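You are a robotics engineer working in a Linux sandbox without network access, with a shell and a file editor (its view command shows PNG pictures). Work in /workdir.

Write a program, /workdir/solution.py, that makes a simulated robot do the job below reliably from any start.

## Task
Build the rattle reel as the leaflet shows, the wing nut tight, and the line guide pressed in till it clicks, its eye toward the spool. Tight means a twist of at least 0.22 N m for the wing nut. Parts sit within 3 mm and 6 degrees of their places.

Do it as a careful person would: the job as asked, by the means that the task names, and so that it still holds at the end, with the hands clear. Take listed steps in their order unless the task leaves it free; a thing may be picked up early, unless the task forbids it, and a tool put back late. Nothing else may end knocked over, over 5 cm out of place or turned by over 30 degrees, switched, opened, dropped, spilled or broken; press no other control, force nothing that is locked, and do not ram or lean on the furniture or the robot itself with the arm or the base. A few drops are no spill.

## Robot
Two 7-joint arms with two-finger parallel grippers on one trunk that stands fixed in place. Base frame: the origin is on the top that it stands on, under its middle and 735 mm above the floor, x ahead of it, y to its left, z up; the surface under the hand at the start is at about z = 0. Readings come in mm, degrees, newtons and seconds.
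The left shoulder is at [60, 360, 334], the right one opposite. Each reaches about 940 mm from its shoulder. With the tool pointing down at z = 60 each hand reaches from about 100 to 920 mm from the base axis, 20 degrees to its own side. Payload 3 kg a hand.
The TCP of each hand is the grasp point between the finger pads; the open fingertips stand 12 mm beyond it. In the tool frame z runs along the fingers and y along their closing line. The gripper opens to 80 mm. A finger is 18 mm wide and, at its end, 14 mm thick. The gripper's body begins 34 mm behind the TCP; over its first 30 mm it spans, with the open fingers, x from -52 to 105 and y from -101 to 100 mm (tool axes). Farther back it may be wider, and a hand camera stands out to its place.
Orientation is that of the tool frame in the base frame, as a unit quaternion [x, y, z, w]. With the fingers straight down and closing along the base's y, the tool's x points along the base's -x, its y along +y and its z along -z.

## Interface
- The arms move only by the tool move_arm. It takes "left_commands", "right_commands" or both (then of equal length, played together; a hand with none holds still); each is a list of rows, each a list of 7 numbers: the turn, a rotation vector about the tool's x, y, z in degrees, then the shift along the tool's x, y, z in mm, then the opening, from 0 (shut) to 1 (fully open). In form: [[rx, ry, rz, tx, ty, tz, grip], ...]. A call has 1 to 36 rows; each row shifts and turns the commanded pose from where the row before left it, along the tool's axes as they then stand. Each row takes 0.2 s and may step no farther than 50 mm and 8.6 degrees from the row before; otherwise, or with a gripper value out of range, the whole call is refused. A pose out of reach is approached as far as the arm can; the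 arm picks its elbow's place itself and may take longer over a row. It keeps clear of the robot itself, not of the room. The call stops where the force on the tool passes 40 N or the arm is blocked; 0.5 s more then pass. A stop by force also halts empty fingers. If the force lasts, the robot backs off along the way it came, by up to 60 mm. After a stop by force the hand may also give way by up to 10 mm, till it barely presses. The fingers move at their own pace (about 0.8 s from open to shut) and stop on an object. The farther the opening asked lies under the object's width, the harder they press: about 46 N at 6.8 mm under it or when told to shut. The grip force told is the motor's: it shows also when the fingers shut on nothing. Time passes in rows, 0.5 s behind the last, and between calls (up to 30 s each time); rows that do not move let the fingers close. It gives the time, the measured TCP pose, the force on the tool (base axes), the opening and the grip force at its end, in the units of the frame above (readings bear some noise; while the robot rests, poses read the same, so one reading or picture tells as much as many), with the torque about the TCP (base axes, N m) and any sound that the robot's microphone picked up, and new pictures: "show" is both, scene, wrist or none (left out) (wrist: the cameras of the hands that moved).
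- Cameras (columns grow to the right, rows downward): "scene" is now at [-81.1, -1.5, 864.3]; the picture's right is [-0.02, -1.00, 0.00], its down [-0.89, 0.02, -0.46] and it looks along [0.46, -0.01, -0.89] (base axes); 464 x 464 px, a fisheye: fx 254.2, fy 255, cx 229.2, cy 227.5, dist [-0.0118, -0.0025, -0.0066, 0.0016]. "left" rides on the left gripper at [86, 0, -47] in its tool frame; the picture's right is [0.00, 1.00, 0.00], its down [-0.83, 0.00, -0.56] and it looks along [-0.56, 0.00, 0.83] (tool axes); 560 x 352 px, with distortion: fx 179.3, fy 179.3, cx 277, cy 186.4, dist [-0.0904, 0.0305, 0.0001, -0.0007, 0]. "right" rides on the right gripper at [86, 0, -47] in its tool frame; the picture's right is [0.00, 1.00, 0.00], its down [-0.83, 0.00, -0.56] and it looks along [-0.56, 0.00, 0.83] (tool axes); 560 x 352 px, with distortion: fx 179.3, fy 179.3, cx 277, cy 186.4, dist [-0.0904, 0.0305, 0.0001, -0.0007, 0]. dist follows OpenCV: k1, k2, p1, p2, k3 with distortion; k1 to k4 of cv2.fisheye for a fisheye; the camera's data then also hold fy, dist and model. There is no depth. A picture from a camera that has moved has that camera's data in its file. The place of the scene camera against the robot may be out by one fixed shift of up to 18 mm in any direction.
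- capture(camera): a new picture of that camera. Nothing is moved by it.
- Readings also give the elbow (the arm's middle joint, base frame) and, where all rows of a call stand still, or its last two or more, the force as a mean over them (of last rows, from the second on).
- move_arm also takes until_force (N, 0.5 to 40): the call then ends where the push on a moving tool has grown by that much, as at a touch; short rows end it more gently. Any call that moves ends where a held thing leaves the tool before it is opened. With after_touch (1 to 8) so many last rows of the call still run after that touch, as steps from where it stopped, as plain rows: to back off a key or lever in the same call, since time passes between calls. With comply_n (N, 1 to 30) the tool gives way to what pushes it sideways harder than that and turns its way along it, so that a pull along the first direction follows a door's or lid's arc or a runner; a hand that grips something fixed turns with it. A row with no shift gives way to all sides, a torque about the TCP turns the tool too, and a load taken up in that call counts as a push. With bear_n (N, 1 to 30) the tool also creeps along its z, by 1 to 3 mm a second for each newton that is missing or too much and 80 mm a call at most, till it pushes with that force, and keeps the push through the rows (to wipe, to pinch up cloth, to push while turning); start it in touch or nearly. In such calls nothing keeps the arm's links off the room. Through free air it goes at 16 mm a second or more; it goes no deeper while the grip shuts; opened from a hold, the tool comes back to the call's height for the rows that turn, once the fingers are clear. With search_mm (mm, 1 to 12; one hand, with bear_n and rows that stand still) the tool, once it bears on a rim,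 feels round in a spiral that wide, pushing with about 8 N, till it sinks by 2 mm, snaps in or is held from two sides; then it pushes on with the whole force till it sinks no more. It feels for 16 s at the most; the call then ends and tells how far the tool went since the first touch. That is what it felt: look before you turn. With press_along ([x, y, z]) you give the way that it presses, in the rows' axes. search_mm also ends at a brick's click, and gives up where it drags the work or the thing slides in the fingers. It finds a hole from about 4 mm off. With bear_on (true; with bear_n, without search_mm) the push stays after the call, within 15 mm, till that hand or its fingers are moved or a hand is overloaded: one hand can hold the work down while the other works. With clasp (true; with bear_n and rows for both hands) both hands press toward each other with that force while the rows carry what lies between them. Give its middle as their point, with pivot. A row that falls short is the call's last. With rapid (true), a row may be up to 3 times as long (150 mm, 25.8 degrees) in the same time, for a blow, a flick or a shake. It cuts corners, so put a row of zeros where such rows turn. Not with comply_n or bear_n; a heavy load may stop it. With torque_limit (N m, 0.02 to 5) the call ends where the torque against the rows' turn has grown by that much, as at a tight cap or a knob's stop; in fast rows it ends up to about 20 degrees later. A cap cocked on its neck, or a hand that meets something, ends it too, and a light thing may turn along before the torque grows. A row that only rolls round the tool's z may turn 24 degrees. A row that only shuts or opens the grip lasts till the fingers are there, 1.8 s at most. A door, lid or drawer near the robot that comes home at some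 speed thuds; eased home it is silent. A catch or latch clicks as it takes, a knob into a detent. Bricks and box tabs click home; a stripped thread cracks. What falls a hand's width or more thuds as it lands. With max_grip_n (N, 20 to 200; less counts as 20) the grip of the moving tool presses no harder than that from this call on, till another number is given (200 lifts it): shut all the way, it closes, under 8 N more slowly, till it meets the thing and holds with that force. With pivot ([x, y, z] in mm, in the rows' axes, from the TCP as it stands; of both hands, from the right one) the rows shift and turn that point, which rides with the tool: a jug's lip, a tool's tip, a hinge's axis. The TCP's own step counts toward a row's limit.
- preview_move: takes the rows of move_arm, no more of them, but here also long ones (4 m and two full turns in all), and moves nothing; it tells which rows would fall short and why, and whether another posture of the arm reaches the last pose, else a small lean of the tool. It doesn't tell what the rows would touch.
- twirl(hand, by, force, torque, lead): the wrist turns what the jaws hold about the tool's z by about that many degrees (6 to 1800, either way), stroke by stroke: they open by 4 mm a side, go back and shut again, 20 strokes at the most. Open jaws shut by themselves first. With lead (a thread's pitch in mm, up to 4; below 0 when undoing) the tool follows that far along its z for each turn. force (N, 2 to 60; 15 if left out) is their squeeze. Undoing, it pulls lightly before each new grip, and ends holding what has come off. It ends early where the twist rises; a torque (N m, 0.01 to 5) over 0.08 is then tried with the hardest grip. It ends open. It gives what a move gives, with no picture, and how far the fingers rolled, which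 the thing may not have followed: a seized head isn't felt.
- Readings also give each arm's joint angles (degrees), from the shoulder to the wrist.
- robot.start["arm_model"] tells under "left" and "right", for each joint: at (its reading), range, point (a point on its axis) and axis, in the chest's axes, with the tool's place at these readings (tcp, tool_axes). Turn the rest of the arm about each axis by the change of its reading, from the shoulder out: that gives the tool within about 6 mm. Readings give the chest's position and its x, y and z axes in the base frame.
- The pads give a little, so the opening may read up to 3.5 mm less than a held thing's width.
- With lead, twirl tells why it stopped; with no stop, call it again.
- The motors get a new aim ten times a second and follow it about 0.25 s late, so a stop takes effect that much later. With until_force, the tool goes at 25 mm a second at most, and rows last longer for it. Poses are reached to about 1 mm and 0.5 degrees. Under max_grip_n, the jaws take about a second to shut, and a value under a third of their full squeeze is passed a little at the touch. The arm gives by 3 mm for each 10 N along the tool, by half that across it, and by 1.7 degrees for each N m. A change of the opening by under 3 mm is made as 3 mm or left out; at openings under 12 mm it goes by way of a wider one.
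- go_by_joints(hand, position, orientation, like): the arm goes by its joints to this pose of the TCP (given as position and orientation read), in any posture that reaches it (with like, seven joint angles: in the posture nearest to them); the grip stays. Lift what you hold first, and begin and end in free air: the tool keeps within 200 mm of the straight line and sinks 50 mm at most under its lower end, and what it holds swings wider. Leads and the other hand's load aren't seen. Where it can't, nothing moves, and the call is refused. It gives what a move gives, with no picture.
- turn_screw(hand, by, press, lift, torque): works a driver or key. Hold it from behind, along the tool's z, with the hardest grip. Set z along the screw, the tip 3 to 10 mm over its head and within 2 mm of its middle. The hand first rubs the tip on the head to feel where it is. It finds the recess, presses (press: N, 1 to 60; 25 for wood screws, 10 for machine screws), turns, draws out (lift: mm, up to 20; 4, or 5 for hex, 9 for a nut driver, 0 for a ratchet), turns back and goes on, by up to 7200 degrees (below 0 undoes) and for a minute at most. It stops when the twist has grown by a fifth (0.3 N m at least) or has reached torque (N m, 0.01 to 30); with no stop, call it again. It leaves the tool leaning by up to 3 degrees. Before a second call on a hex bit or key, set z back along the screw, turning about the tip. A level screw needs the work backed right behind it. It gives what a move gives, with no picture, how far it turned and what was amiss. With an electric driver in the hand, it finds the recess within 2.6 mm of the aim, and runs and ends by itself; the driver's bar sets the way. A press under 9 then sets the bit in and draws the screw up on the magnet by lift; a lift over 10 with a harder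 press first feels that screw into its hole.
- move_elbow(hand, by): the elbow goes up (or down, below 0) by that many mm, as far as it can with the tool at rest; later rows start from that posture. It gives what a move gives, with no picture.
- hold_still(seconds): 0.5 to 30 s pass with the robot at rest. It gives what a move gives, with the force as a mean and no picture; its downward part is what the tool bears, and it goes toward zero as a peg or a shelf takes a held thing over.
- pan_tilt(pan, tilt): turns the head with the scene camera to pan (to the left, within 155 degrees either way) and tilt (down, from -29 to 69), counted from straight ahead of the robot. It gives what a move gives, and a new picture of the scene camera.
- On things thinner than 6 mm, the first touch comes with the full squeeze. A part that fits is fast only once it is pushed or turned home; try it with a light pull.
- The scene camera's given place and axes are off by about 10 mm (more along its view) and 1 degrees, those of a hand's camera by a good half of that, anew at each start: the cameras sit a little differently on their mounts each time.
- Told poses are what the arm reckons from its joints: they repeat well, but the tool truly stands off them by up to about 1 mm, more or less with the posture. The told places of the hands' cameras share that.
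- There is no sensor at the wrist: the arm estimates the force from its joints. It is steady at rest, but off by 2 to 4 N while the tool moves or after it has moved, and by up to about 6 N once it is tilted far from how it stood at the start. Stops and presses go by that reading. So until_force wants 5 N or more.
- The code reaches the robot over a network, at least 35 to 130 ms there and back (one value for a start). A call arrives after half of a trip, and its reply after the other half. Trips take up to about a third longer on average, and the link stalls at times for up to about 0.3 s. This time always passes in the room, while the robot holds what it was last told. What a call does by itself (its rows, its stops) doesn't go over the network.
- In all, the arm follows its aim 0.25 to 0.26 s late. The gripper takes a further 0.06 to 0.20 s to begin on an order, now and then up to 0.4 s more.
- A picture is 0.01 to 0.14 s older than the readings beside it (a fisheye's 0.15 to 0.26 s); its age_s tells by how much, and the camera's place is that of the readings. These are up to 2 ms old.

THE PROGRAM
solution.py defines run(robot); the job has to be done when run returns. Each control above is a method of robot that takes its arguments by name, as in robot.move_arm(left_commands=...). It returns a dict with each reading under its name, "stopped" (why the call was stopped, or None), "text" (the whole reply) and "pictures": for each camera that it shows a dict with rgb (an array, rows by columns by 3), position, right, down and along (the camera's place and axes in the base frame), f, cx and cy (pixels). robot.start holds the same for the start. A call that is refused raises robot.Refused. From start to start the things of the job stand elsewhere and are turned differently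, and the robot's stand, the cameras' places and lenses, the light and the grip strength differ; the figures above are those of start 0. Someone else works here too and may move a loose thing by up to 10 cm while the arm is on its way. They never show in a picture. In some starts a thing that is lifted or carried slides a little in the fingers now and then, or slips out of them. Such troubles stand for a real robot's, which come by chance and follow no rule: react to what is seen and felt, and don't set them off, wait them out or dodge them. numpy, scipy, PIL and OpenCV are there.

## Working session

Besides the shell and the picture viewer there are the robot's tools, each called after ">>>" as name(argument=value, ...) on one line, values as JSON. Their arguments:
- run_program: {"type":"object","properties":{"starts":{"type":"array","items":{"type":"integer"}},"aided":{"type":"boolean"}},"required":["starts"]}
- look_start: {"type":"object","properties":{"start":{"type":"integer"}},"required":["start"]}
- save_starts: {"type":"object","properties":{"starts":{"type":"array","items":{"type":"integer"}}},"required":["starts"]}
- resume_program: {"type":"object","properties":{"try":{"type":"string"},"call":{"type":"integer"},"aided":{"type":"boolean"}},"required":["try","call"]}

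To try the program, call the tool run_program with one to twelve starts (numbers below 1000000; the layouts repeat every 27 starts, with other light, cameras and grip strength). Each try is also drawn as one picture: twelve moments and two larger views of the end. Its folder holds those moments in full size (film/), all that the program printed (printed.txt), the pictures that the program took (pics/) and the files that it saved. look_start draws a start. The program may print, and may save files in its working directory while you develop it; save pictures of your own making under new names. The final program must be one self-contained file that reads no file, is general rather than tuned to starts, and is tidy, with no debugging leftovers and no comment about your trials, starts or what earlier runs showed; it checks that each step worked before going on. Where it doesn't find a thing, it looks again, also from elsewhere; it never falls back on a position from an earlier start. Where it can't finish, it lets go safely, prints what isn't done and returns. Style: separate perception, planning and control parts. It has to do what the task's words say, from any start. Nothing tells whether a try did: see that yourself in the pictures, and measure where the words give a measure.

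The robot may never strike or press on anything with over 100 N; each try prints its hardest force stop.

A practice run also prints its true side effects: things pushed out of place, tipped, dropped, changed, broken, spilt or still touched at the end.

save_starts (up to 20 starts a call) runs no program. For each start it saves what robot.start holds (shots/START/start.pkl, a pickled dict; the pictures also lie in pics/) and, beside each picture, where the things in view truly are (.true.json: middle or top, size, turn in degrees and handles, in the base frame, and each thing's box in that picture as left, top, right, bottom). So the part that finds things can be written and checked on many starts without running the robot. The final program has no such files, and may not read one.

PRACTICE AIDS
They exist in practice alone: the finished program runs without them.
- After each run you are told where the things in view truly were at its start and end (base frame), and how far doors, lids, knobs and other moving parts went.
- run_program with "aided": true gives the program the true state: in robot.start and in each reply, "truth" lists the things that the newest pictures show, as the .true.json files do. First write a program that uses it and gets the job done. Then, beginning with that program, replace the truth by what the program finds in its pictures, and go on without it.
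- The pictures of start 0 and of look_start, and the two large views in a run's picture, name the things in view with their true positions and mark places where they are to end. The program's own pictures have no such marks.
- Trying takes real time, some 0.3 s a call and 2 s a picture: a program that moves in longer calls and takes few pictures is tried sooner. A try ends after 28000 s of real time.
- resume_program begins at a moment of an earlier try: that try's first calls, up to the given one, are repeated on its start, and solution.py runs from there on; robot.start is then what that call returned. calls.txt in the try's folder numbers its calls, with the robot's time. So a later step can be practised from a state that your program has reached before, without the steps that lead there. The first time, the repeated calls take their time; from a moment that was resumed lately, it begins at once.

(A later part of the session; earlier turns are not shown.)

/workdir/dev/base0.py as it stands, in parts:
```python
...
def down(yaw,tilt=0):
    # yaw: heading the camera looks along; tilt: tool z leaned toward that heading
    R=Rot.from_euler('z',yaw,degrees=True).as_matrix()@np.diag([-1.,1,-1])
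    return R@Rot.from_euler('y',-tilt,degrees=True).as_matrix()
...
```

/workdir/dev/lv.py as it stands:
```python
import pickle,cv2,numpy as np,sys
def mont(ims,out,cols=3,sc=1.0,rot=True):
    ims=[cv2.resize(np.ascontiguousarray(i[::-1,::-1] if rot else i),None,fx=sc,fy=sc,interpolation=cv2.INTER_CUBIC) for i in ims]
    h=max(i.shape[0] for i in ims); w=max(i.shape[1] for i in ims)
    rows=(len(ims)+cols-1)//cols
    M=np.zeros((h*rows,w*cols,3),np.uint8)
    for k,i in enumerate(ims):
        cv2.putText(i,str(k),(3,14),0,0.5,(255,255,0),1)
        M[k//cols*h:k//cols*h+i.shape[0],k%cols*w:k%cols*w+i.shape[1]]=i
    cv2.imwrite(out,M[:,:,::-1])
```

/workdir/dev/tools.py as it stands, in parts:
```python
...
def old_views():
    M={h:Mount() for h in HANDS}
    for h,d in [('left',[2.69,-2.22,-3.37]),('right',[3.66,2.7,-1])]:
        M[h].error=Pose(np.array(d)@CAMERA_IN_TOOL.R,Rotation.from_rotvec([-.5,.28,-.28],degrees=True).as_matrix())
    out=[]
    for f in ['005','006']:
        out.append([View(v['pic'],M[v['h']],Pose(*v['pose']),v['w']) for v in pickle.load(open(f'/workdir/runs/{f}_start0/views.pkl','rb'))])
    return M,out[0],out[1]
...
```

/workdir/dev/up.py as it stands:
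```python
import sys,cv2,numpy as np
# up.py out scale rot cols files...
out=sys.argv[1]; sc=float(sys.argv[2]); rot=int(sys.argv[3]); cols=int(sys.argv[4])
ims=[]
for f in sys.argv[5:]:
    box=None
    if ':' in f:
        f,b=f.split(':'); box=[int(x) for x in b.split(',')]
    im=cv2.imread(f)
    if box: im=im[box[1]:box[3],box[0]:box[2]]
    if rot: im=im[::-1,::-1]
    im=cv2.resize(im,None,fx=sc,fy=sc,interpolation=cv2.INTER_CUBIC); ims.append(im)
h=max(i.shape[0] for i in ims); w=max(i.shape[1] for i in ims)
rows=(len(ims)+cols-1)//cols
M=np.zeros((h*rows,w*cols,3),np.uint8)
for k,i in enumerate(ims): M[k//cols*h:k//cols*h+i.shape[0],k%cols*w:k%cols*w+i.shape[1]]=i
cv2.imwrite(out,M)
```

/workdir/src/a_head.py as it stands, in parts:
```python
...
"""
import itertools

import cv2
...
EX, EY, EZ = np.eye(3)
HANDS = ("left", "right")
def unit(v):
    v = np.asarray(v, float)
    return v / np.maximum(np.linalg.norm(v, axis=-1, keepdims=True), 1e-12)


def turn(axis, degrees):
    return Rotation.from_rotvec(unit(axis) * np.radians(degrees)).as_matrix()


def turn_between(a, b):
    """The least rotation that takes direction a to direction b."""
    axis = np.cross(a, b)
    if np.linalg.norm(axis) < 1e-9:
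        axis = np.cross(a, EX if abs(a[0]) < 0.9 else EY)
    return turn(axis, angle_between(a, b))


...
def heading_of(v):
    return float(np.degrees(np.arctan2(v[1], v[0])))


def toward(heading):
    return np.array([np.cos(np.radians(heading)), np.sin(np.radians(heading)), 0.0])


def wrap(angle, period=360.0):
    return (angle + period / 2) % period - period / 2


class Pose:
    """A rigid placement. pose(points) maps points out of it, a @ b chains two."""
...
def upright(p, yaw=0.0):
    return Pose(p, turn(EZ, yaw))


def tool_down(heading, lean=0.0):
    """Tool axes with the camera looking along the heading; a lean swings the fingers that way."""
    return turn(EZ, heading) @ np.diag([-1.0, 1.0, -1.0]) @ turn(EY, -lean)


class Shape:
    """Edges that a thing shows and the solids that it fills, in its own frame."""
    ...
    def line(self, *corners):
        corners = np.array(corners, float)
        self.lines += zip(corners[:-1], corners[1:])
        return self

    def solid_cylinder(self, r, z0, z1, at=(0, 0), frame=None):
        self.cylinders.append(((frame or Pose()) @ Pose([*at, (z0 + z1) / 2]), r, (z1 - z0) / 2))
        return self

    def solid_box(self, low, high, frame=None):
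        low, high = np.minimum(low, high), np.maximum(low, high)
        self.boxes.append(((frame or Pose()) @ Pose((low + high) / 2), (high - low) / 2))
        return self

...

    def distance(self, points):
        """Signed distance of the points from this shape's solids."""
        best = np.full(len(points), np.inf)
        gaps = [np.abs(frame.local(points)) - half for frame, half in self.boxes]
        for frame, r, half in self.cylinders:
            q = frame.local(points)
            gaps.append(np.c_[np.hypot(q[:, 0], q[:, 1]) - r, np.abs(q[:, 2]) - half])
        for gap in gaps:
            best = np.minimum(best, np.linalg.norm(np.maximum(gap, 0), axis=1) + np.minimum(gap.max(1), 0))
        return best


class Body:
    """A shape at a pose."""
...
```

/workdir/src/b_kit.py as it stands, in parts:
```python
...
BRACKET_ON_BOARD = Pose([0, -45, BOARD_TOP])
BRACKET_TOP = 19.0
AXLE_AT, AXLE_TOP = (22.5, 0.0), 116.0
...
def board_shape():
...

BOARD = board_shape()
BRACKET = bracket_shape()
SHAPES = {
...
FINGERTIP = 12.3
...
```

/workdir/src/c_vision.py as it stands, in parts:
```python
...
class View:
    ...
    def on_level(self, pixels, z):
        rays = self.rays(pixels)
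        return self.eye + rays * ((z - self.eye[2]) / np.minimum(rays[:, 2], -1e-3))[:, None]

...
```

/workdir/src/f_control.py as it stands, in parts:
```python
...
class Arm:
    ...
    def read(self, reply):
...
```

View /workdir/pics/m.png

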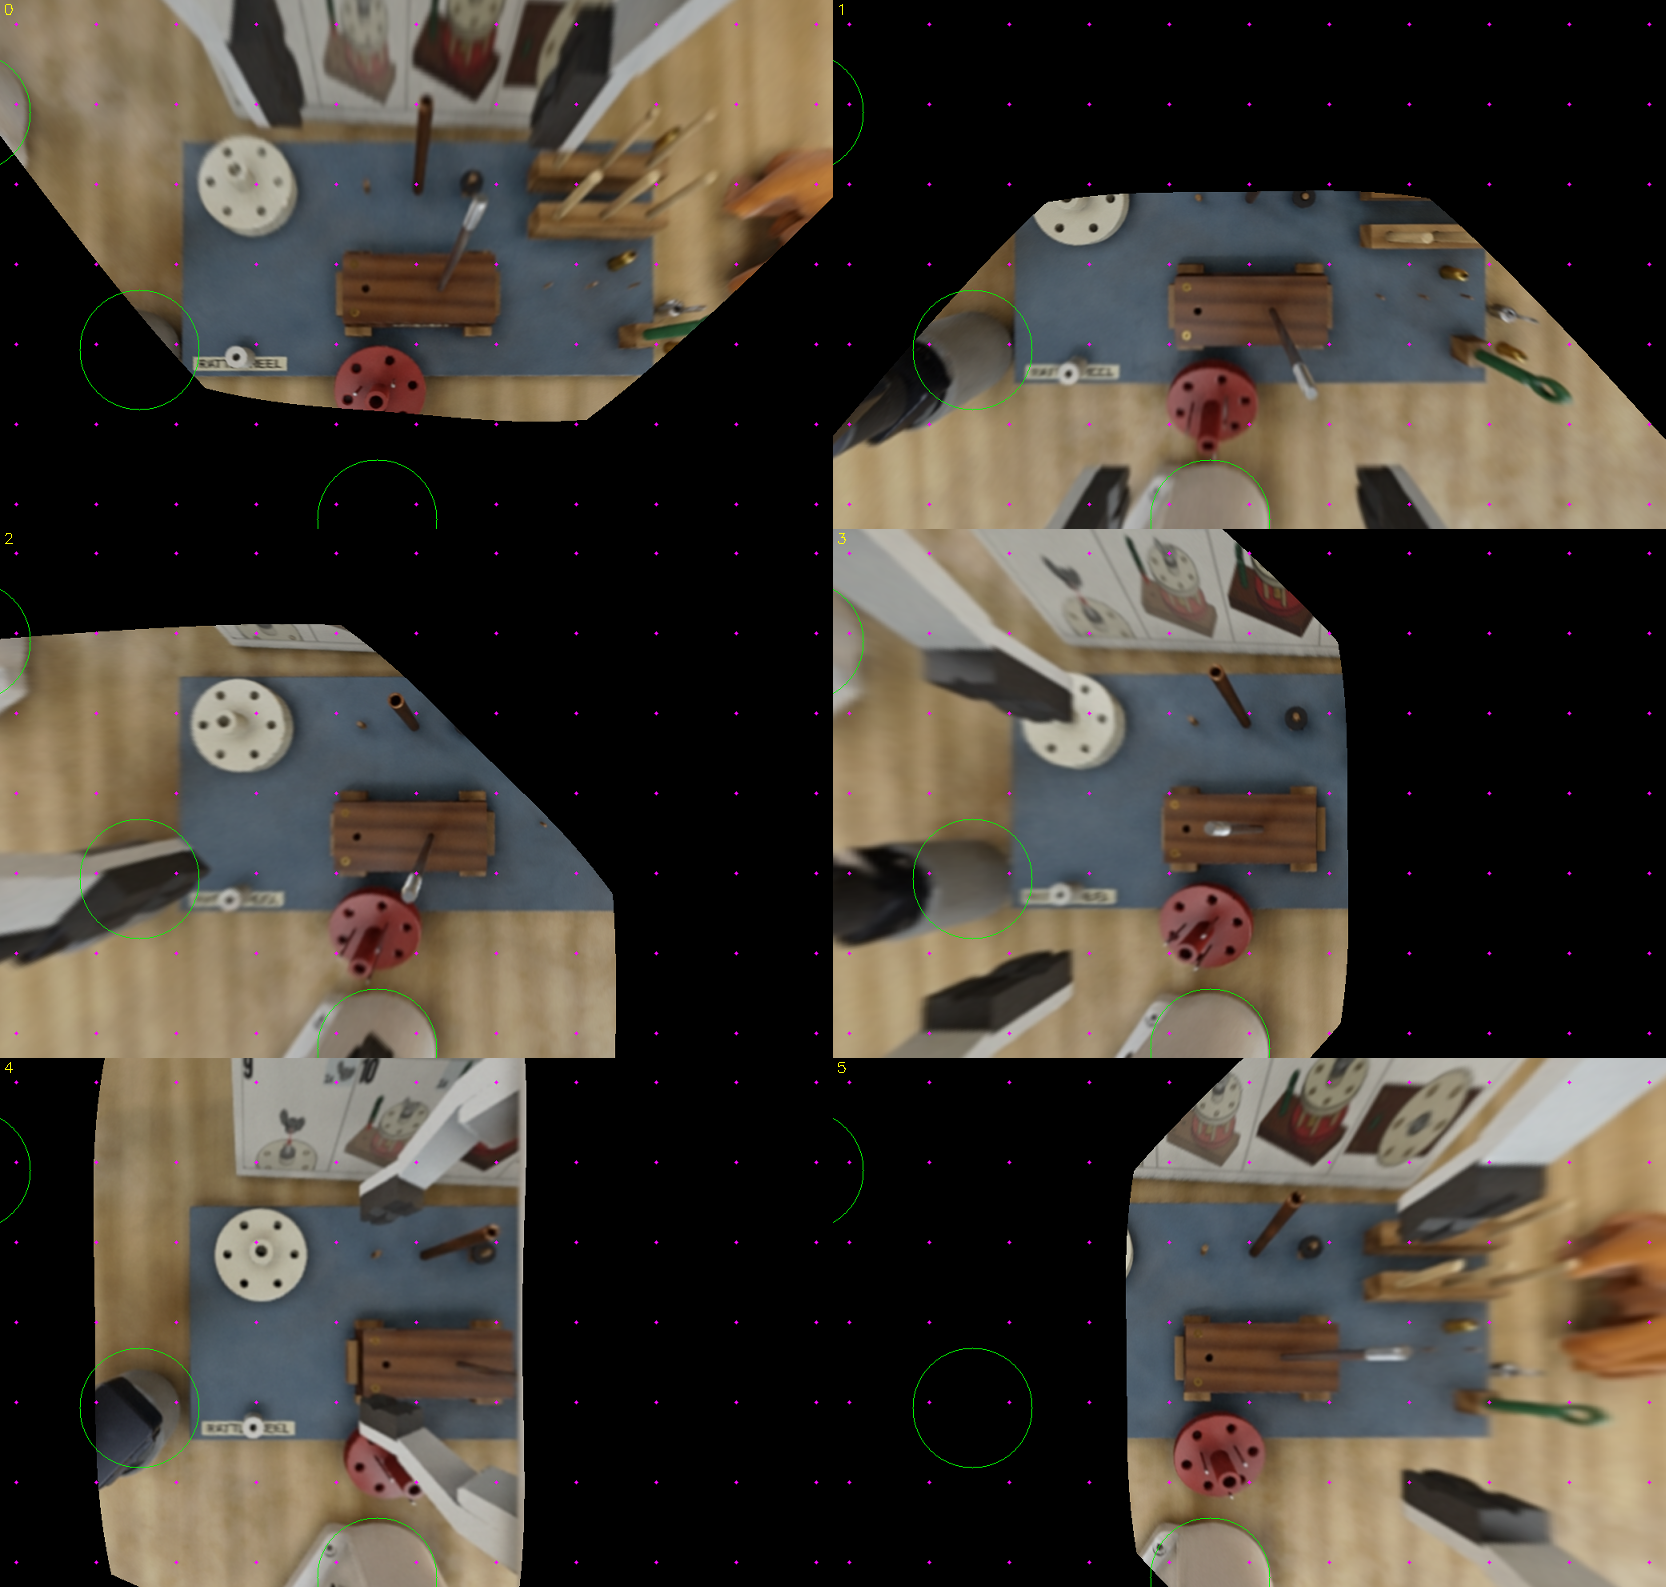

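```bash
cd /workdir; python3 dev/up.py pics/m.png 4 1 2 runs/005_start0/pics/071_left.png:230,230,390,352 runs/005_start0/pics/068_left.png:60,230,220,352 runs/005_start0/pics/064_left.png:0,120,160,242 runs/005_start0/pics/061_left.png:0,180,220,352; cat runs/007_start7/printed.txt | cut -c1-420 | head -50
```

```text
left go [582.  -87.  431.2] err [-0.1  0.3 -0.3] [0. 0. 0.] None [37.4, 25.4, 4.4, 68.9, -2.0, 85.7, 41.6] [0.1, -0.5, 0.2]
left go [ 212.1 -127.3  340. ] err [-0.23 -0.12  0.5 ] [-0.11  0.04  0.03] None [50.4, -7.0, 21.6, 124.9, 2.8, 61.8, 25.4] [1.0, 0.2, -0.3]
left go [183.8 -99.   70. ] err [-0.45 -0.61  0.4 ] [-0.06  0.15  0.03] None [56.9, 19.0, 15.9, 141.1, -14.4, 21.3, 40.3] [0.8, 1.1, 0.9]
  step [1.5 1.5 2.3] 1 err [ 0.36 -0.42 -0.41] [ 0.15  0.06 -0.03] [0.5, 0.4, 0.3] 6.2 None
  step [-1.5 -1.5 -2.3] 1 err [ 0.8 -0.5  0. ] [ 0.11 -0.04 -0.03] [1.1, 0.9, 0.7] 7.0 None
  step [-2.1  2.2  2. ] 1 err [-0.09 -0.03 -0.04] [ 0.11 -0.04 -0.03] [0.4, 0.1, 0.2] 7.7 None
  step [ 2.1 -2.2 -2. ] 1 err [ 0.5  0.1 -0.2] [ 0.11 -0.04 -0.03] [-0.4, 0.2, 0.7] 8.5 None
  step [ 1.5  2.4 -1.5] 1 err [ 0.6  -0.26 -0.57] [ 0.11 -0.04 -0.03] [0.4, -0.3, 0.2] 9.2 None
  step [-1.5 -2.4  1.5] 1 err [ 0.2 -0.2 -0.8] [ 0.11 -0.04 -0.03] [0.6, 0.7, -0.6] 10.0 None
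  step [1.7 2.4 2. ] 1 err [ 0.42  0.14 -0.44] [ 0.11 -0.04 -0.03] [-0.1, -0.5, -0.5] 10.8 None
  step [-1.7 -2.4 -2. ] 1 err [ 0.6  0.1 -0.5] [ 0.11 -0.04 -0.03] [0.4, 0.1, -0.1] 11.5 None
  step [-3.  -3.1 -3.7] 1 err [ 0.23 -0.08 -0.13] [ 0.11 -0.04 -0.03] [1.5, 0.9, 0.4] 12.3 None
  step [3.  3.1 3.7] 1 err [ 0.   0.1 -0.1] [ 0.11 -0.04 -0.03] [0.3, -1.0, -1.1] 13.0 None
  step [-3.6  3.4  4. ] 1 err [ 0.32  0.12 -0.3 ] [ 0.11 -0.04 -0.03] [1.5, -1.0, -0.8] 13.8 None
  step [ 3.6 -3.4 -4. ] 1 err [0.5 0.  0.1] [ 0.11 -0.04 -0.03] [-0.8, 0.6, -0.1] 14.5 None
  step [ 3.7  3.7 -3.4] 1 err [ 0.05  0.21 -0.61] [ 0.11 -0.04 -0.03] [-0.8, 0.4, -0.6] 15.3 None
  step [-3.7 -3.7  3.4] 1 err [ 0.1 -0.8 -0.1] [ 0.11 -0.04 -0.03] [-0.1, 1.2, -1.3] 16.1 None
  step [ 3.7  3.5 -3.3] 1 err [-0.22 -0.03 -0.29] [ 0.11 -0.04 -0.03] [-0.8, 0.0, 0.9] 16.9 None
  step [-3.7 -3.5  3.3] 1 err [ 0.7 -0.4 -0.2] [ 0.11 -0.04 -0.03] [0.4, 0.9, -0.6] 17.6 None
  step [  0.   0. -20.] 1 err [ 0.1  0.  -0.4] [ 0.11 -0.04 -0.03] [0.5, 0.9, 1.0] 18.4 None
  step [ 0.  0. 20.] 1 err [ 0.5 -0.7  0.3] [ 0.    0.   -0.03] [0.4, 1.5, 0.3] 19.1 None
  step [  0.   0. -20.] 4 err [ 0.1 -0.5 -0.2] [ 0.15  0.06 -0.03] [0.5, -0.2, 1.6] 20.5 None
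  step [ 0.  0. 20.] 4 err [ 0.4 -0.4 -0.4] [ 0.15  0.06 -0.03] [0.0, 1.2, -0.7] 21.9 None
  step [  0.   0. -20.] 10 err [-0.1  0.  -0.2] [ 0.15  0.06 -0.03] [0.8, 0.8, 1.7] 24.4 None
  step [ 0.  0. 20.] 10 err [ 0.3  0.  -0.2] [ 0.11 -0.04 -0.03] [0.7, 0.1, -0.6] 27.0 None
  step [  0.   0. -20.] 4 err [ 0.4 -0.2  0.1] [ 0.11 -0.04 -0.03] [-0.4, 0.1, 0.9] 28.3 None
  step [ 0.  0. 20.] 1 err [ 0.1  0.1 -0.6] [ 0.11 -0.04 -0.13] [0.4, 1.5, 0.0] 29.1 None
  step [  0.   0. -35.] 1 err [0.5 0.2 0.2] [ 0.11 -0.04 -0.03] [0.1, 0.7, 0.2] 29.9 None
  step [  0.   0. -16.] 16 err [ 0.5 -0.4  4.9] [ 0.11 -0.04 -0.03] [0.0, 0.8, 0.8] 33.0 stopped in row 13 (left hand): the force on the tool changed by as much as was asked; the commanded pose now lies on the row's line, as far along as the tool got
time: 33.0
left_position: [183.9, -100.0, 24.3]
left_orientation: [0.383, 0.924, 0.001, 0.0]
left_wrist_force: [0.0, 0.8, 0.8]
left_wrist_torque: [-0.09, -0.06, 0.0]
left_width: 0.0
left_grasp_force: 31.7
left_joint angles: [60.0, 26.7, 11.6, 138.9, -19.4, 15.9, 44.1]
left_elbow: [153.1, 165.9, 579.9]
right_position: [402.4, -555.4, 302.9]
right_orientation: [0.0, 1.0, 0.0, -0.001]
right_wrist_force: [0.3, 0.2, 0.1]
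right_wrist_torque: [-0.09, 0.1, 0.02]
right_width: 79.9
right_grasp_force: 0.1
right_joint angles: [-30.7, -24.9, 1.0, 148.8, 0.5, 56.2, -30.1]
right_elbow: [10.0, -329.0, 654.9]
left joints allow a turn about the tool's z of: [290.0, -130.0]
chest position: [-0.0, -0.1, 334.0]
chest axes: [[1.0, 0.0, 0.0], [0.0, 1.0, 0.0], [0.0, 0.0, 1.0]]
head pan, tilt: [-40.8, 53.1]
```

View /workdir/pics/m.png

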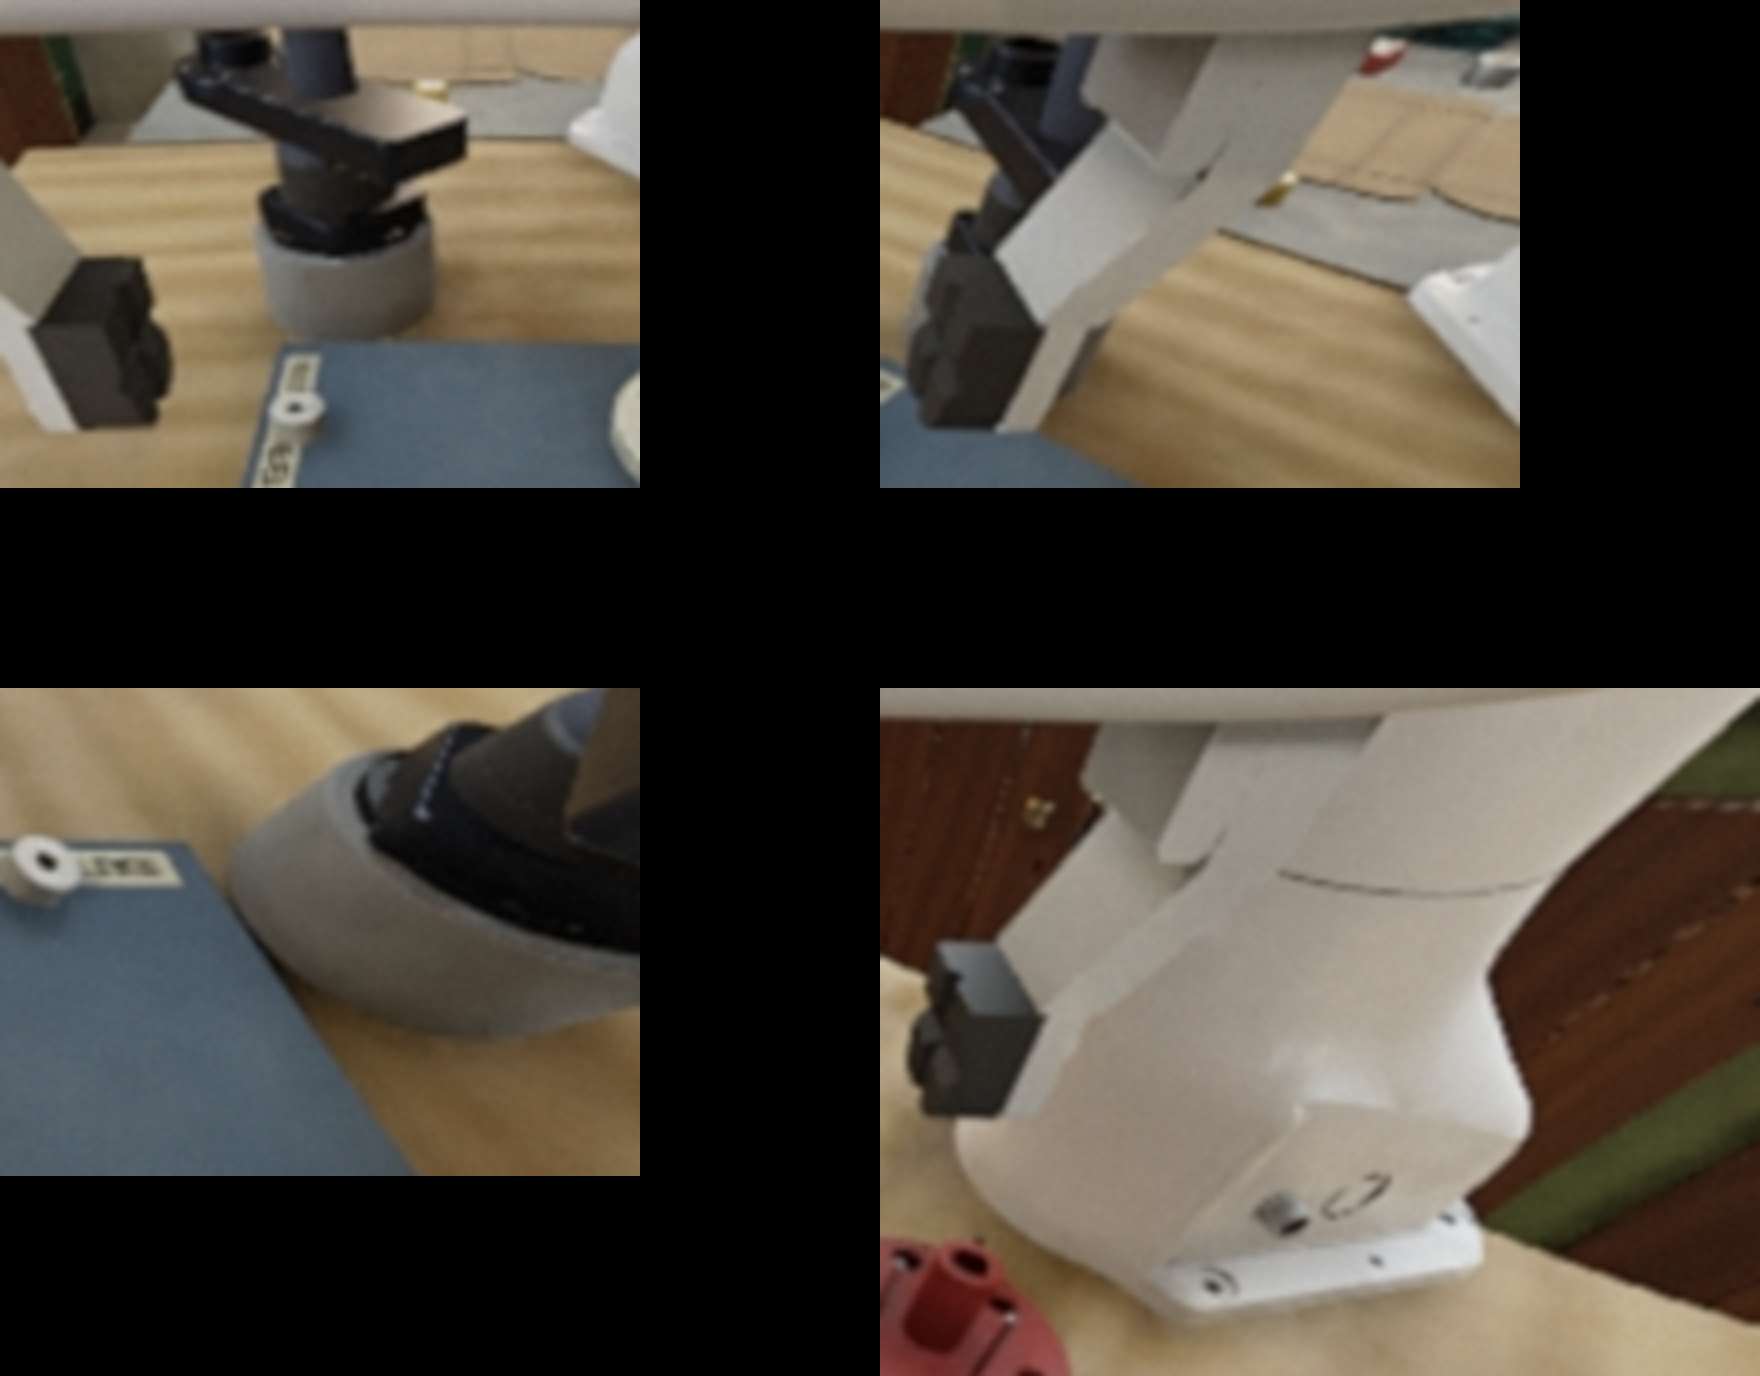

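```bash
cd /workdir/dev; cat > t.py <<'E'
from tools import *
M,A,B=old_views()
v=A[6]
for z in (100,120,140,160):
    print(z, v.on_level([(273.7,322),(293.75,315.75),(390-180/4,352-70/4)],z).round().tolist())
print(v.on_level([(390-345/4,352-338/4),(390-262/4,352-290/4),(390-435/4,352-290/4)],0).round())
for z in (40,50,60,70): print(z,v.on_level([(390-345/4,352-254/4)],z).round())
E
python3 t.py
```

```text
100 [[58.0, 34.0, 100.0], [55.0, -14.0, 100.0], [-119.0, -16.0, 100.0]]
120 [[105.0, -13.0, 120.0], [103.0, -54.0, 120.0], [-43.0, -55.0, 120.0]]
140 [[152.0, -61.0, 140.0], [150.0, -93.0, 140.0], [33.0, -94.0, 140.0]]
160 [[198.0, -108.0, 160.0], [197.0, -132.0, 160.0], [109.0, -133.0, 160.0]]
[[ 28. -30.   0.]
 [-53. -31.   0.]
 [ 25.  43.   0.]]
40 [[ 19. -17.  40.]]
50 [[ 37. -30.  50.]]
60 [[ 55. -43.  60.]]
70 [[ 72. -56.  70.]]
```

```bash
cd /workdir; python3 - <<'E'
import re
p='src/a_head.py'; s=open(p).read()
s=s.replace('''    def distance(self, points):
        """Signed distance of the points from this shape's solids."""''','''    def hulls(self):
        """For each solid, the corner points that span it."""
        signs = np.array(list(itertools.product((-1, 1), repeat=3)))
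        rim = np.array([toward(a) + side * EZ for a in range(0, 360, 15) for side in (-1, 1)])
        return ([frame(signs * half) for frame, half in self.boxes] +
                [frame(rim * [r, r, half]) for frame, r, half in self.cylinders])

    def skin(self, step):
        """Points on the faces of the solids, at most a step apart."""
        def ticks(half):
            return np.linspace(-half, half, int(2 * half / step) + 2)

        points = []
        for frame, half in self.boxes:
            q = np.stack(np.meshgrid(*map(ticks, half)), -1).reshape(-1, 3)
            points.append(frame(q[(np.abs(q) > half - 1e-6).any(1)]))
        for frame, r, half in self.cylinders:
            around = np.array([toward(a) for a in np.linspace(0, 360, int(6.3 * r / step) + 6, endpoint=False)])
            points += [frame(r * around + z * EZ) for z in ticks(half)]
            points += [frame(x * around + z * EZ) for z in (-half, half) for x in np.arange(step / 2, r, step)]
        return np.vstack(points)

    def distance(self, points):
        """Signed distance of the points from this shape's solids."""''')
s=s.replace("import itertools\n","import functools\nimport itertools\n")
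open(p,'w').write(s)
p='src/b_kit.py'; s=open(p).read()
s=s.replace('''BOARD = board_shape()
''','''def leaflet_shape():
    """The sheet leans back from its foot, which is the origin."""
    sheet = Pose(R=turn(EX, 63))
    shape = Shape().line(*sheet([(-210, 0, 0), (-210, 297, 0), (210, 297, 0), (210, 0, 0), (-210, 0, 0)]))
    for y in range(0, 297, 27):
        shape.solid_box((-210, y, -3), (210, y + 27, 0), sheet)
    return shape


def stand_shape():
    """The robot's own fixed parts: the head's mast and the feet of the arms."""
    shape = Shape().solid_cylinder(48, 0, 100).solid_box((-105, -28, 85), (78, 28, 115)).solid_cylinder(28, 0, 900)
    for y in (-360, 360):
        shape.solid_cylinder(75, 0, 140, (60, y)).solid_cylinder(62, 140, 400, (60, y))
        shape.solid_box((-95, y - 97, 0), (70, y + 97, 25)).solid_box((-95, y - 75, 0), (60, y + 75, 140))
    return shape


BOARD = board_shape()
LEAFLET = leaflet_shape()
STAND = stand_shape()
''')
s=s.replace('''BRACKET_TOP = 19.0''','''LEAFLET_BEHIND_BOARD = Pose([-10, 190, 0])
BRACKET_TOP = 19.0''')
open(p,'w').write(s)
E
cat > src/e_plan.py <<'E'


# ======================================================================================
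# Planning: room, reach and routes
# ======================================================================================

class Relief:
    """The height of all that stands on the table, on a 1 mm grid, grown sideways by some margins."""

    MARGINS = (1, 3, 6, 12)
    CORNER, CELLS = np.array([-250.0, -950.0]), np.array([1350, 1600])

    def __init__(self, bodies):
        hulls = [body.pose(hull) for body in bodies for hull in body.shape.hulls()]
        hulls.sort(key=lambda hull: hull[:, 2].max())
        self.levels = [np.zeros(self.CELLS[::-1], np.float32) for _ in self.MARGINS]
        for hull in hulls:
            outline = cv2.convexHull(np.rint((hull[:, :2] - self.CORNER) * 8).astype(np.int32))
            top = max(float(hull[:, 2].max()), 0.0)
            for margin, level in zip(self.MARGINS, self.levels):
                cv2.fillConvexPoly(level, outline, top, cv2.LINE_8, 3)
                if margin > 1:
                    cv2.polylines(level, [outline], True, top, 2 * margin - 1, cv2.LINE_8, 3)

    def rise(self, points):
        """How far the points must rise to be clear, for each margin (below 0: room to spare)."""
        col, row = np.clip(np.rint(points[:, :2] - self.CORNER), 0, self.CELLS - 1).astype(int).T
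        return np.array([(level[row, col] - points[:, 2]).max() for level in self.levels])


@functools.lru_cache(maxsize=None)
def hand_body():
    """Points on the hand behind the fingers, with some room to spare."""
    shape = Shape().solid_box((-22, -103, -62), (22, 103, -32.5)).solid_box((-32, -103, -104), (32, 103, -62))
    shape.solid_box((-54, -22, -100), (-22, 22, -41)).solid_box((22, -22, -90), (75, 22, -56))
    shape.solid_box((72, -24, -90), (107, 24, -31))
    return np.vstack([shape.skin(6.0), Shape().solid_cylinder(52, -180, -104).skin(14.0)])


def hand_points(opening, shut=None):
    """Points on the hand, with all that the fingers sweep from the opening to where they shut."""
    shut = opening if shut is None else shut
    shape = Shape()
    for side in (-1, 1):
        inner, outer = side * shut / 2, side * opening / 2
        shape.solid_box((-9, inner, -6.5), (9, outer + side * 14.5, FINGERTIP))
        shape.solid_box((-10.5, inner + side * 8, -14), (10.5, outer + side * 21, -6.5))
        shape.solid_box((-10.5, inner + side * 12, -34), (10.5, outer + side * 26.5, -14))
    return np.vstack([shape.skin(3.0), hand_body()])


class Chain:
    """An arm's joints: in what posture it holds a pose of the tool, and how hard that is."""

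    BALL = unit([p for p in itertools.product((-1, 0, 1), repeat=3) if any(p)])

    def __init__(self, start, hand):
        model = start["arm_model"][hand]
        chest = Pose(start["chest position"], np.array(start["chest axes"]).T)
        self.rest, self.limits = np.array(model["at"], float), np.array(model["range"], float).T
        self.points, self.axes = chest(model["point"]), np.array(model["axis"]) @ chest.R.T
        self.tool = chest @ Pose(model["tcp"], np.array(model["tool_axes"]).T)
        self.shoulder = self.points[0]
        self.roll_sense = -np.sign(self.axes[6] @ self.tool.axis)

    def forward(self, joints):
        """Points and axes of the joints, and places and axes of the tool, for rows of joint angles."""
        R, t = np.tile(np.eye(3), (len(joints), 1, 1)), np.zeros((len(joints), 3))
        points, axes = [], []
        for k in range(7):
            points.append(R @ self.points[k] + t)
            axes.append(R @ self.axes[k])
            spin = Rotation.from_rotvec(axes[k] * (joints[:, [k]] - self.rest[k]), degrees=True).as_matrix()
            R, t = spin @ R, points[k] + np.einsum("nij,nj->ni", spin, t - points[k])
        return np.stack(points, 1), np.stack(axes, 1), R @ self.tool.p + t, R @ self.tool.R

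    def postures(self, poses):
        """Joint angles for the poses with the elbow up, and a strain that is infinite out of reach."""
        p, R = np.array([pose.p for pose in poses]), np.array([pose.R for pose in poses])
        joints = np.tile([0.0, 15.0, 0.0, 120.0, 0.0, 45.0, 0.0], (len(poses), 1))
        bearing = np.array([self.bearing(pose) - self.bearing(self.tool) for pose in poses])
        twist = np.array([twist_of(pose.R) - twist_of(self.tool.R) for pose in poses])
        joints[:, 0] = self.rest[0] + self.axes[0, 2] * bearing
        joints[:, 6] = self.rest[6] + self.roll_sense * (twist - bearing)
        for _ in range(25):
            points, axes, at, facing = self.forward(joints)
            miss = np.c_[p - at, 300 * Rotation.from_matrix(R @ facing.transpose(0, 2, 1)).as_rotvec()]
            J = np.concatenate([np.cross(axes, at[:, None] - points), 300 * axes], 2) * [[1], [1], [0], *[[1]] * 4]
            pull = np.linalg.solve(J.transpose(0, 2, 1) @ J + 150 * np.eye(6), miss[:, :, None])
            joints += np.clip(np.degrees(J @ pull)[:, :, 0], -20, 20)
            joints[:, 3] = joints[:, 3].clip(30, 185)
        middle = self.limits.mean(0)
        joints[:, 6] = middle[6] + wrap(joints[:, 6] - middle[6])
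        room = np.minimum(joints - self.limits[0], self.limits[1] - joints)
        room[:, 3] = np.minimum(room[:, 3] + 8, joints[:, 3] - 38)
        strain = (np.maximum(1 - room / [20, 20, 20, 18, 60, 20, 60], 0) ** 2).sum(1)
        return joints, np.where((np.linalg.norm(miss, axis=1) < 3) & (room.min(1) > 2), strain, np.inf)

    def bearing(self, pose):
        return heading_of(pose([0, 0, -210]) - self.shoulder)

    def link_points(self, joints):
        """For each posture, points on the wrist and the forearm."""
        points, axes, _, _ = self.forward(joints)
        elbow, wrist, flange = points[:, 3], points[:, 5], points[:, 6]
        head = flange + axes[:, 6] * ((wrist - flange) * axes[:, 6]).sum(1, keepdims=True)
        balls = [(head, 72), (wrist, 85), (0.7 * wrist + 0.3 * elbow, 85), (0.35 * wrist + 0.65 * elbow, 75)]
        return np.concatenate([centre[:, None] + r * self.BALL for centre, r in balls], 1)


def twist_of(R):
    """The heading of a tool, once it is swung back to point straight down."""
    return heading_of(turn_between(R[:, 2], -EZ) @ -R[:, 0])


def sweep(chain, start, goal, roll):
    """Poses from start to goal, turning the way round in which the last joint rolls by about roll."""
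    wanted = chain.roll_sense * roll + chain.bearing(goal) - chain.bearing(start)
    first = twist_of(start.R)
    twist = wanted + wrap(twist_of(goal.R) - first - wanted)
    swings = [Rotation.from_matrix(turn_between(-EZ, pose.axis)).as_rotvec() for pose in (start, goal)]
    count = 1 + int(max(np.linalg.norm(goal.p - start.p) / 42, abs(twist) / 7.5,
                        np.degrees(np.linalg.norm(swings[1] - swings[0])) / 7.5))
    return [Pose(start.p + t * (goal.p - start.p),
                 Rotation.from_rotvec((1 - t) * swings[0] + t * swings[1]).as_matrix() @ tool_down(first + t * twist))
            for t in np.arange(1, count + 1) / count]


def routes(chain, joints, start, goal, cloud, relief, floor, hubs):
    """Ways from start to goal that go up, across and down, clear of everything; the shortest first."""
    for hub in [None, *hubs]:
        stops = [goal]
        if hub is not None:
            halfway = sweep(chain, start, goal, chain.postures([goal])[0][0, 6] - joints[6])
            stops.insert(0, Pose([*hub[:2], max(start.p[2], goal.p[2])], tool_down(twist_of(halfway[len(halfway) // 2].R))))
        way, roll = [start], joints[6]
        for stop, posture in zip(stops, chain.postures(stops)[0]):
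            way += sweep(chain, way[-1], stop, posture[6] - roll)
            roll = posture[6]
        links = chain.link_points(chain.postures(way)[0])
        heights = []
        for pose, link in zip(way, links):
            points = pose(cloud)
            rise = max(relief.rise(points)[-1] + 10, floor - points[:, 2].min(), relief.rise(link)[0])
            heights.append(pose.p[2] + rise)
        heights = np.array(heights)
        ends = np.linspace(max(start.p[2], heights[0]), max(goal.p[2], heights[-1]), len(way))
        level = np.maximum(ends, np.minimum(np.maximum.accumulate(heights), np.maximum.accumulate(heights[::-1])[::-1]))
        if level.max() < 460:
            yield [Pose([*pose.p[:2], z], pose.R) for pose, z in zip(way, level)] + [goal]
E
cd dev; cat > t.py <<'E'
from tools import *
import time
st=pickle.load(open('/workdir/shots/0/start.pkl','rb'))
C={h:Chain(st,h) for h in HANDS}
t=time.time()
for h,p,hd,l in [('left',[275.8,-190.9,170],-45,0),('left',[275.8,-190.9,170],45,0),('left',[275.8,-190.9,170],-225,0),('right',[466.7,-381.8,130],45,0),('right',[313.2,-224.2,160],135,0),('right',[304,-215,100],208,10),('right',[304,-215,100],28,-10),('right',[247,-159,100],-45,0),('left',[561,-281,66],-45,0),('left',[561,-281,66],-52,12),('left',[487,-284,66],-45,0),('left',[304,-215,75],45,52),('left',[304,-215,75],-45,52),('right',[304,-215,75],135,52),('left',[176,-250,60],-130,0)]:
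    j,s=C[h].postures([Pose(p,tool_down(hd,l))]); print(h,p,hd,l,j[0].round(),s)
print(time.time()-t)
bd=Body(BOARD,upright([320,-168,0],-45))
bodies=[bd,Body(BRACKET,bd.pose@BRACKET_ON_BOARD),Body(LEAFLET,bd.pose@LEAFLET_BEHIND_BOARD),Body(STAND,Pose())]
t=time.time(); r=Relief(bodies); print(time.time()-t, len(hand_points(80)))
cv2.imwrite('/workdir/pics/m.png',np.clip(r.levels[1][::-1]**.5*15,0,255))
t=time.time()
w=next(routes(C['left'],C['left'].rest,C['left'].tool,Pose([200,-100,200],tool_down(-200,-25)),hand_points(80),r,90,[]))
print(time.time()-t)
for p in w: print(p.p,round(twist_of(p.R)),round(180-p.tilt))
E
python3 t.py
```

```text
left [275.8, -190.9, 170] -45 0 [ 69.  20.   0. 118.  -0.  43.  24.] [0.]
left [275.8, -190.9, 170] 45 0 [ 69.  20.   0. 118.  -0.  43. 114.] [0.83]
left [275.8, -190.9, 170] -225 0 [  69.   20.    0.  118.   -0.   43. -156.] [0.02]
right [466.7, -381.8, 130] 45 0 [ -3.  -0.   0. 155.  -0.  25. -48.] [0.]
right [313.2, -224.2, 160] 135 0 [  28.  -27.    0.  176.   -0.   31. -107.] [0.44]
right [304, -215, 100] 208 10 [  31.   -8.    0.  170.    1.   28. -178.] [0.36]
right [304, -215, 100] 28 -10 [ 31.  -8.   0. 170.   1.  28.   2.] [0.12]
right [247, -159, 100] -45 0 [ 47. -12.   0. 178.  -0.  14.  92.] [0.93]
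left [561, -281, 66] -45 0 [52. 82.  0. 30. -0. 75.  7.] [inf]
left [561, -281, 66] -52 12 [52. 64.  0. 60. -0. 44. -0.] [0.]
left [487, -284, 66] -45 0 [56. 62.  0. 61. -0. 57. 11.] [0.]
left [304, -215, 75] 45 52 [  79.   52.    0.   82.  -41.   84. -217.] [inf]
left [304, -215, 75] -45 52 [  68.   33.    0.  117. -136.   26. -206.] [1.2]
right [304, -215, 75] 135 52 [  10.   12.    0.  155.   48.   60. -168.] [0.1]
left [176, -250, 60] -130 0 [ 79.  36.   0. 111.  -0.  34. -51.] [0.]
0.09089183807373047
0.02359485626220703 5401
0.029012203216552734
[485.1 -12.3 257. ] 0 0
[474.54 -15.55 254.89] -7 1
[463.98 -18.8  252.78] -15 2
[453.42 -22.05 250.67] -22 3
[442.87 -25.3  248.56] -30 4
[432.31 -28.54 246.44] -37 5
[421.75 -31.79 244.33] -44 6
[411.19 -35.04 242.22] -52 6
[400.63 -38.29 240.11] -59 7
[390.07 -41.54 238.  ] -67 8
[379.51 -44.78 235.89] -74 9
[368.95 -48.03 233.78] -81 10
[358.39 -51.28 231.67] -89 11
[347.83 -54.53 229.56] -96 12
[337.27 -57.78 227.44] -104 13
[326.71 -61.02 225.33] -111 14
[316.15 -64.27 223.22] -119 15
[305.59 -67.52 221.11] -126 16
[295.03 -70.77 219.  ] -133 17
[284.47 -74.02 216.89] -141 18
[273.92 -77.26 214.78] -148 19
[263.36 -80.51 212.67] -156 19
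[252.8  -83.76 210.56] -163 20
[242.24 -87.01 208.44] -170 21
[231.68 -90.26 206.33] -178 22
[221.12 -93.5  204.22] 175 23
[210.56 -96.75 202.11] 167 24
[ 200. -100.  200.] 160 25
[ 200. -100.  200.] 160 25[ WARN:0@0.312] global loadsave.cpp:1063 imwrite_ Unsupported depth image for selected encoder is fallbacked to CV_8U.
```

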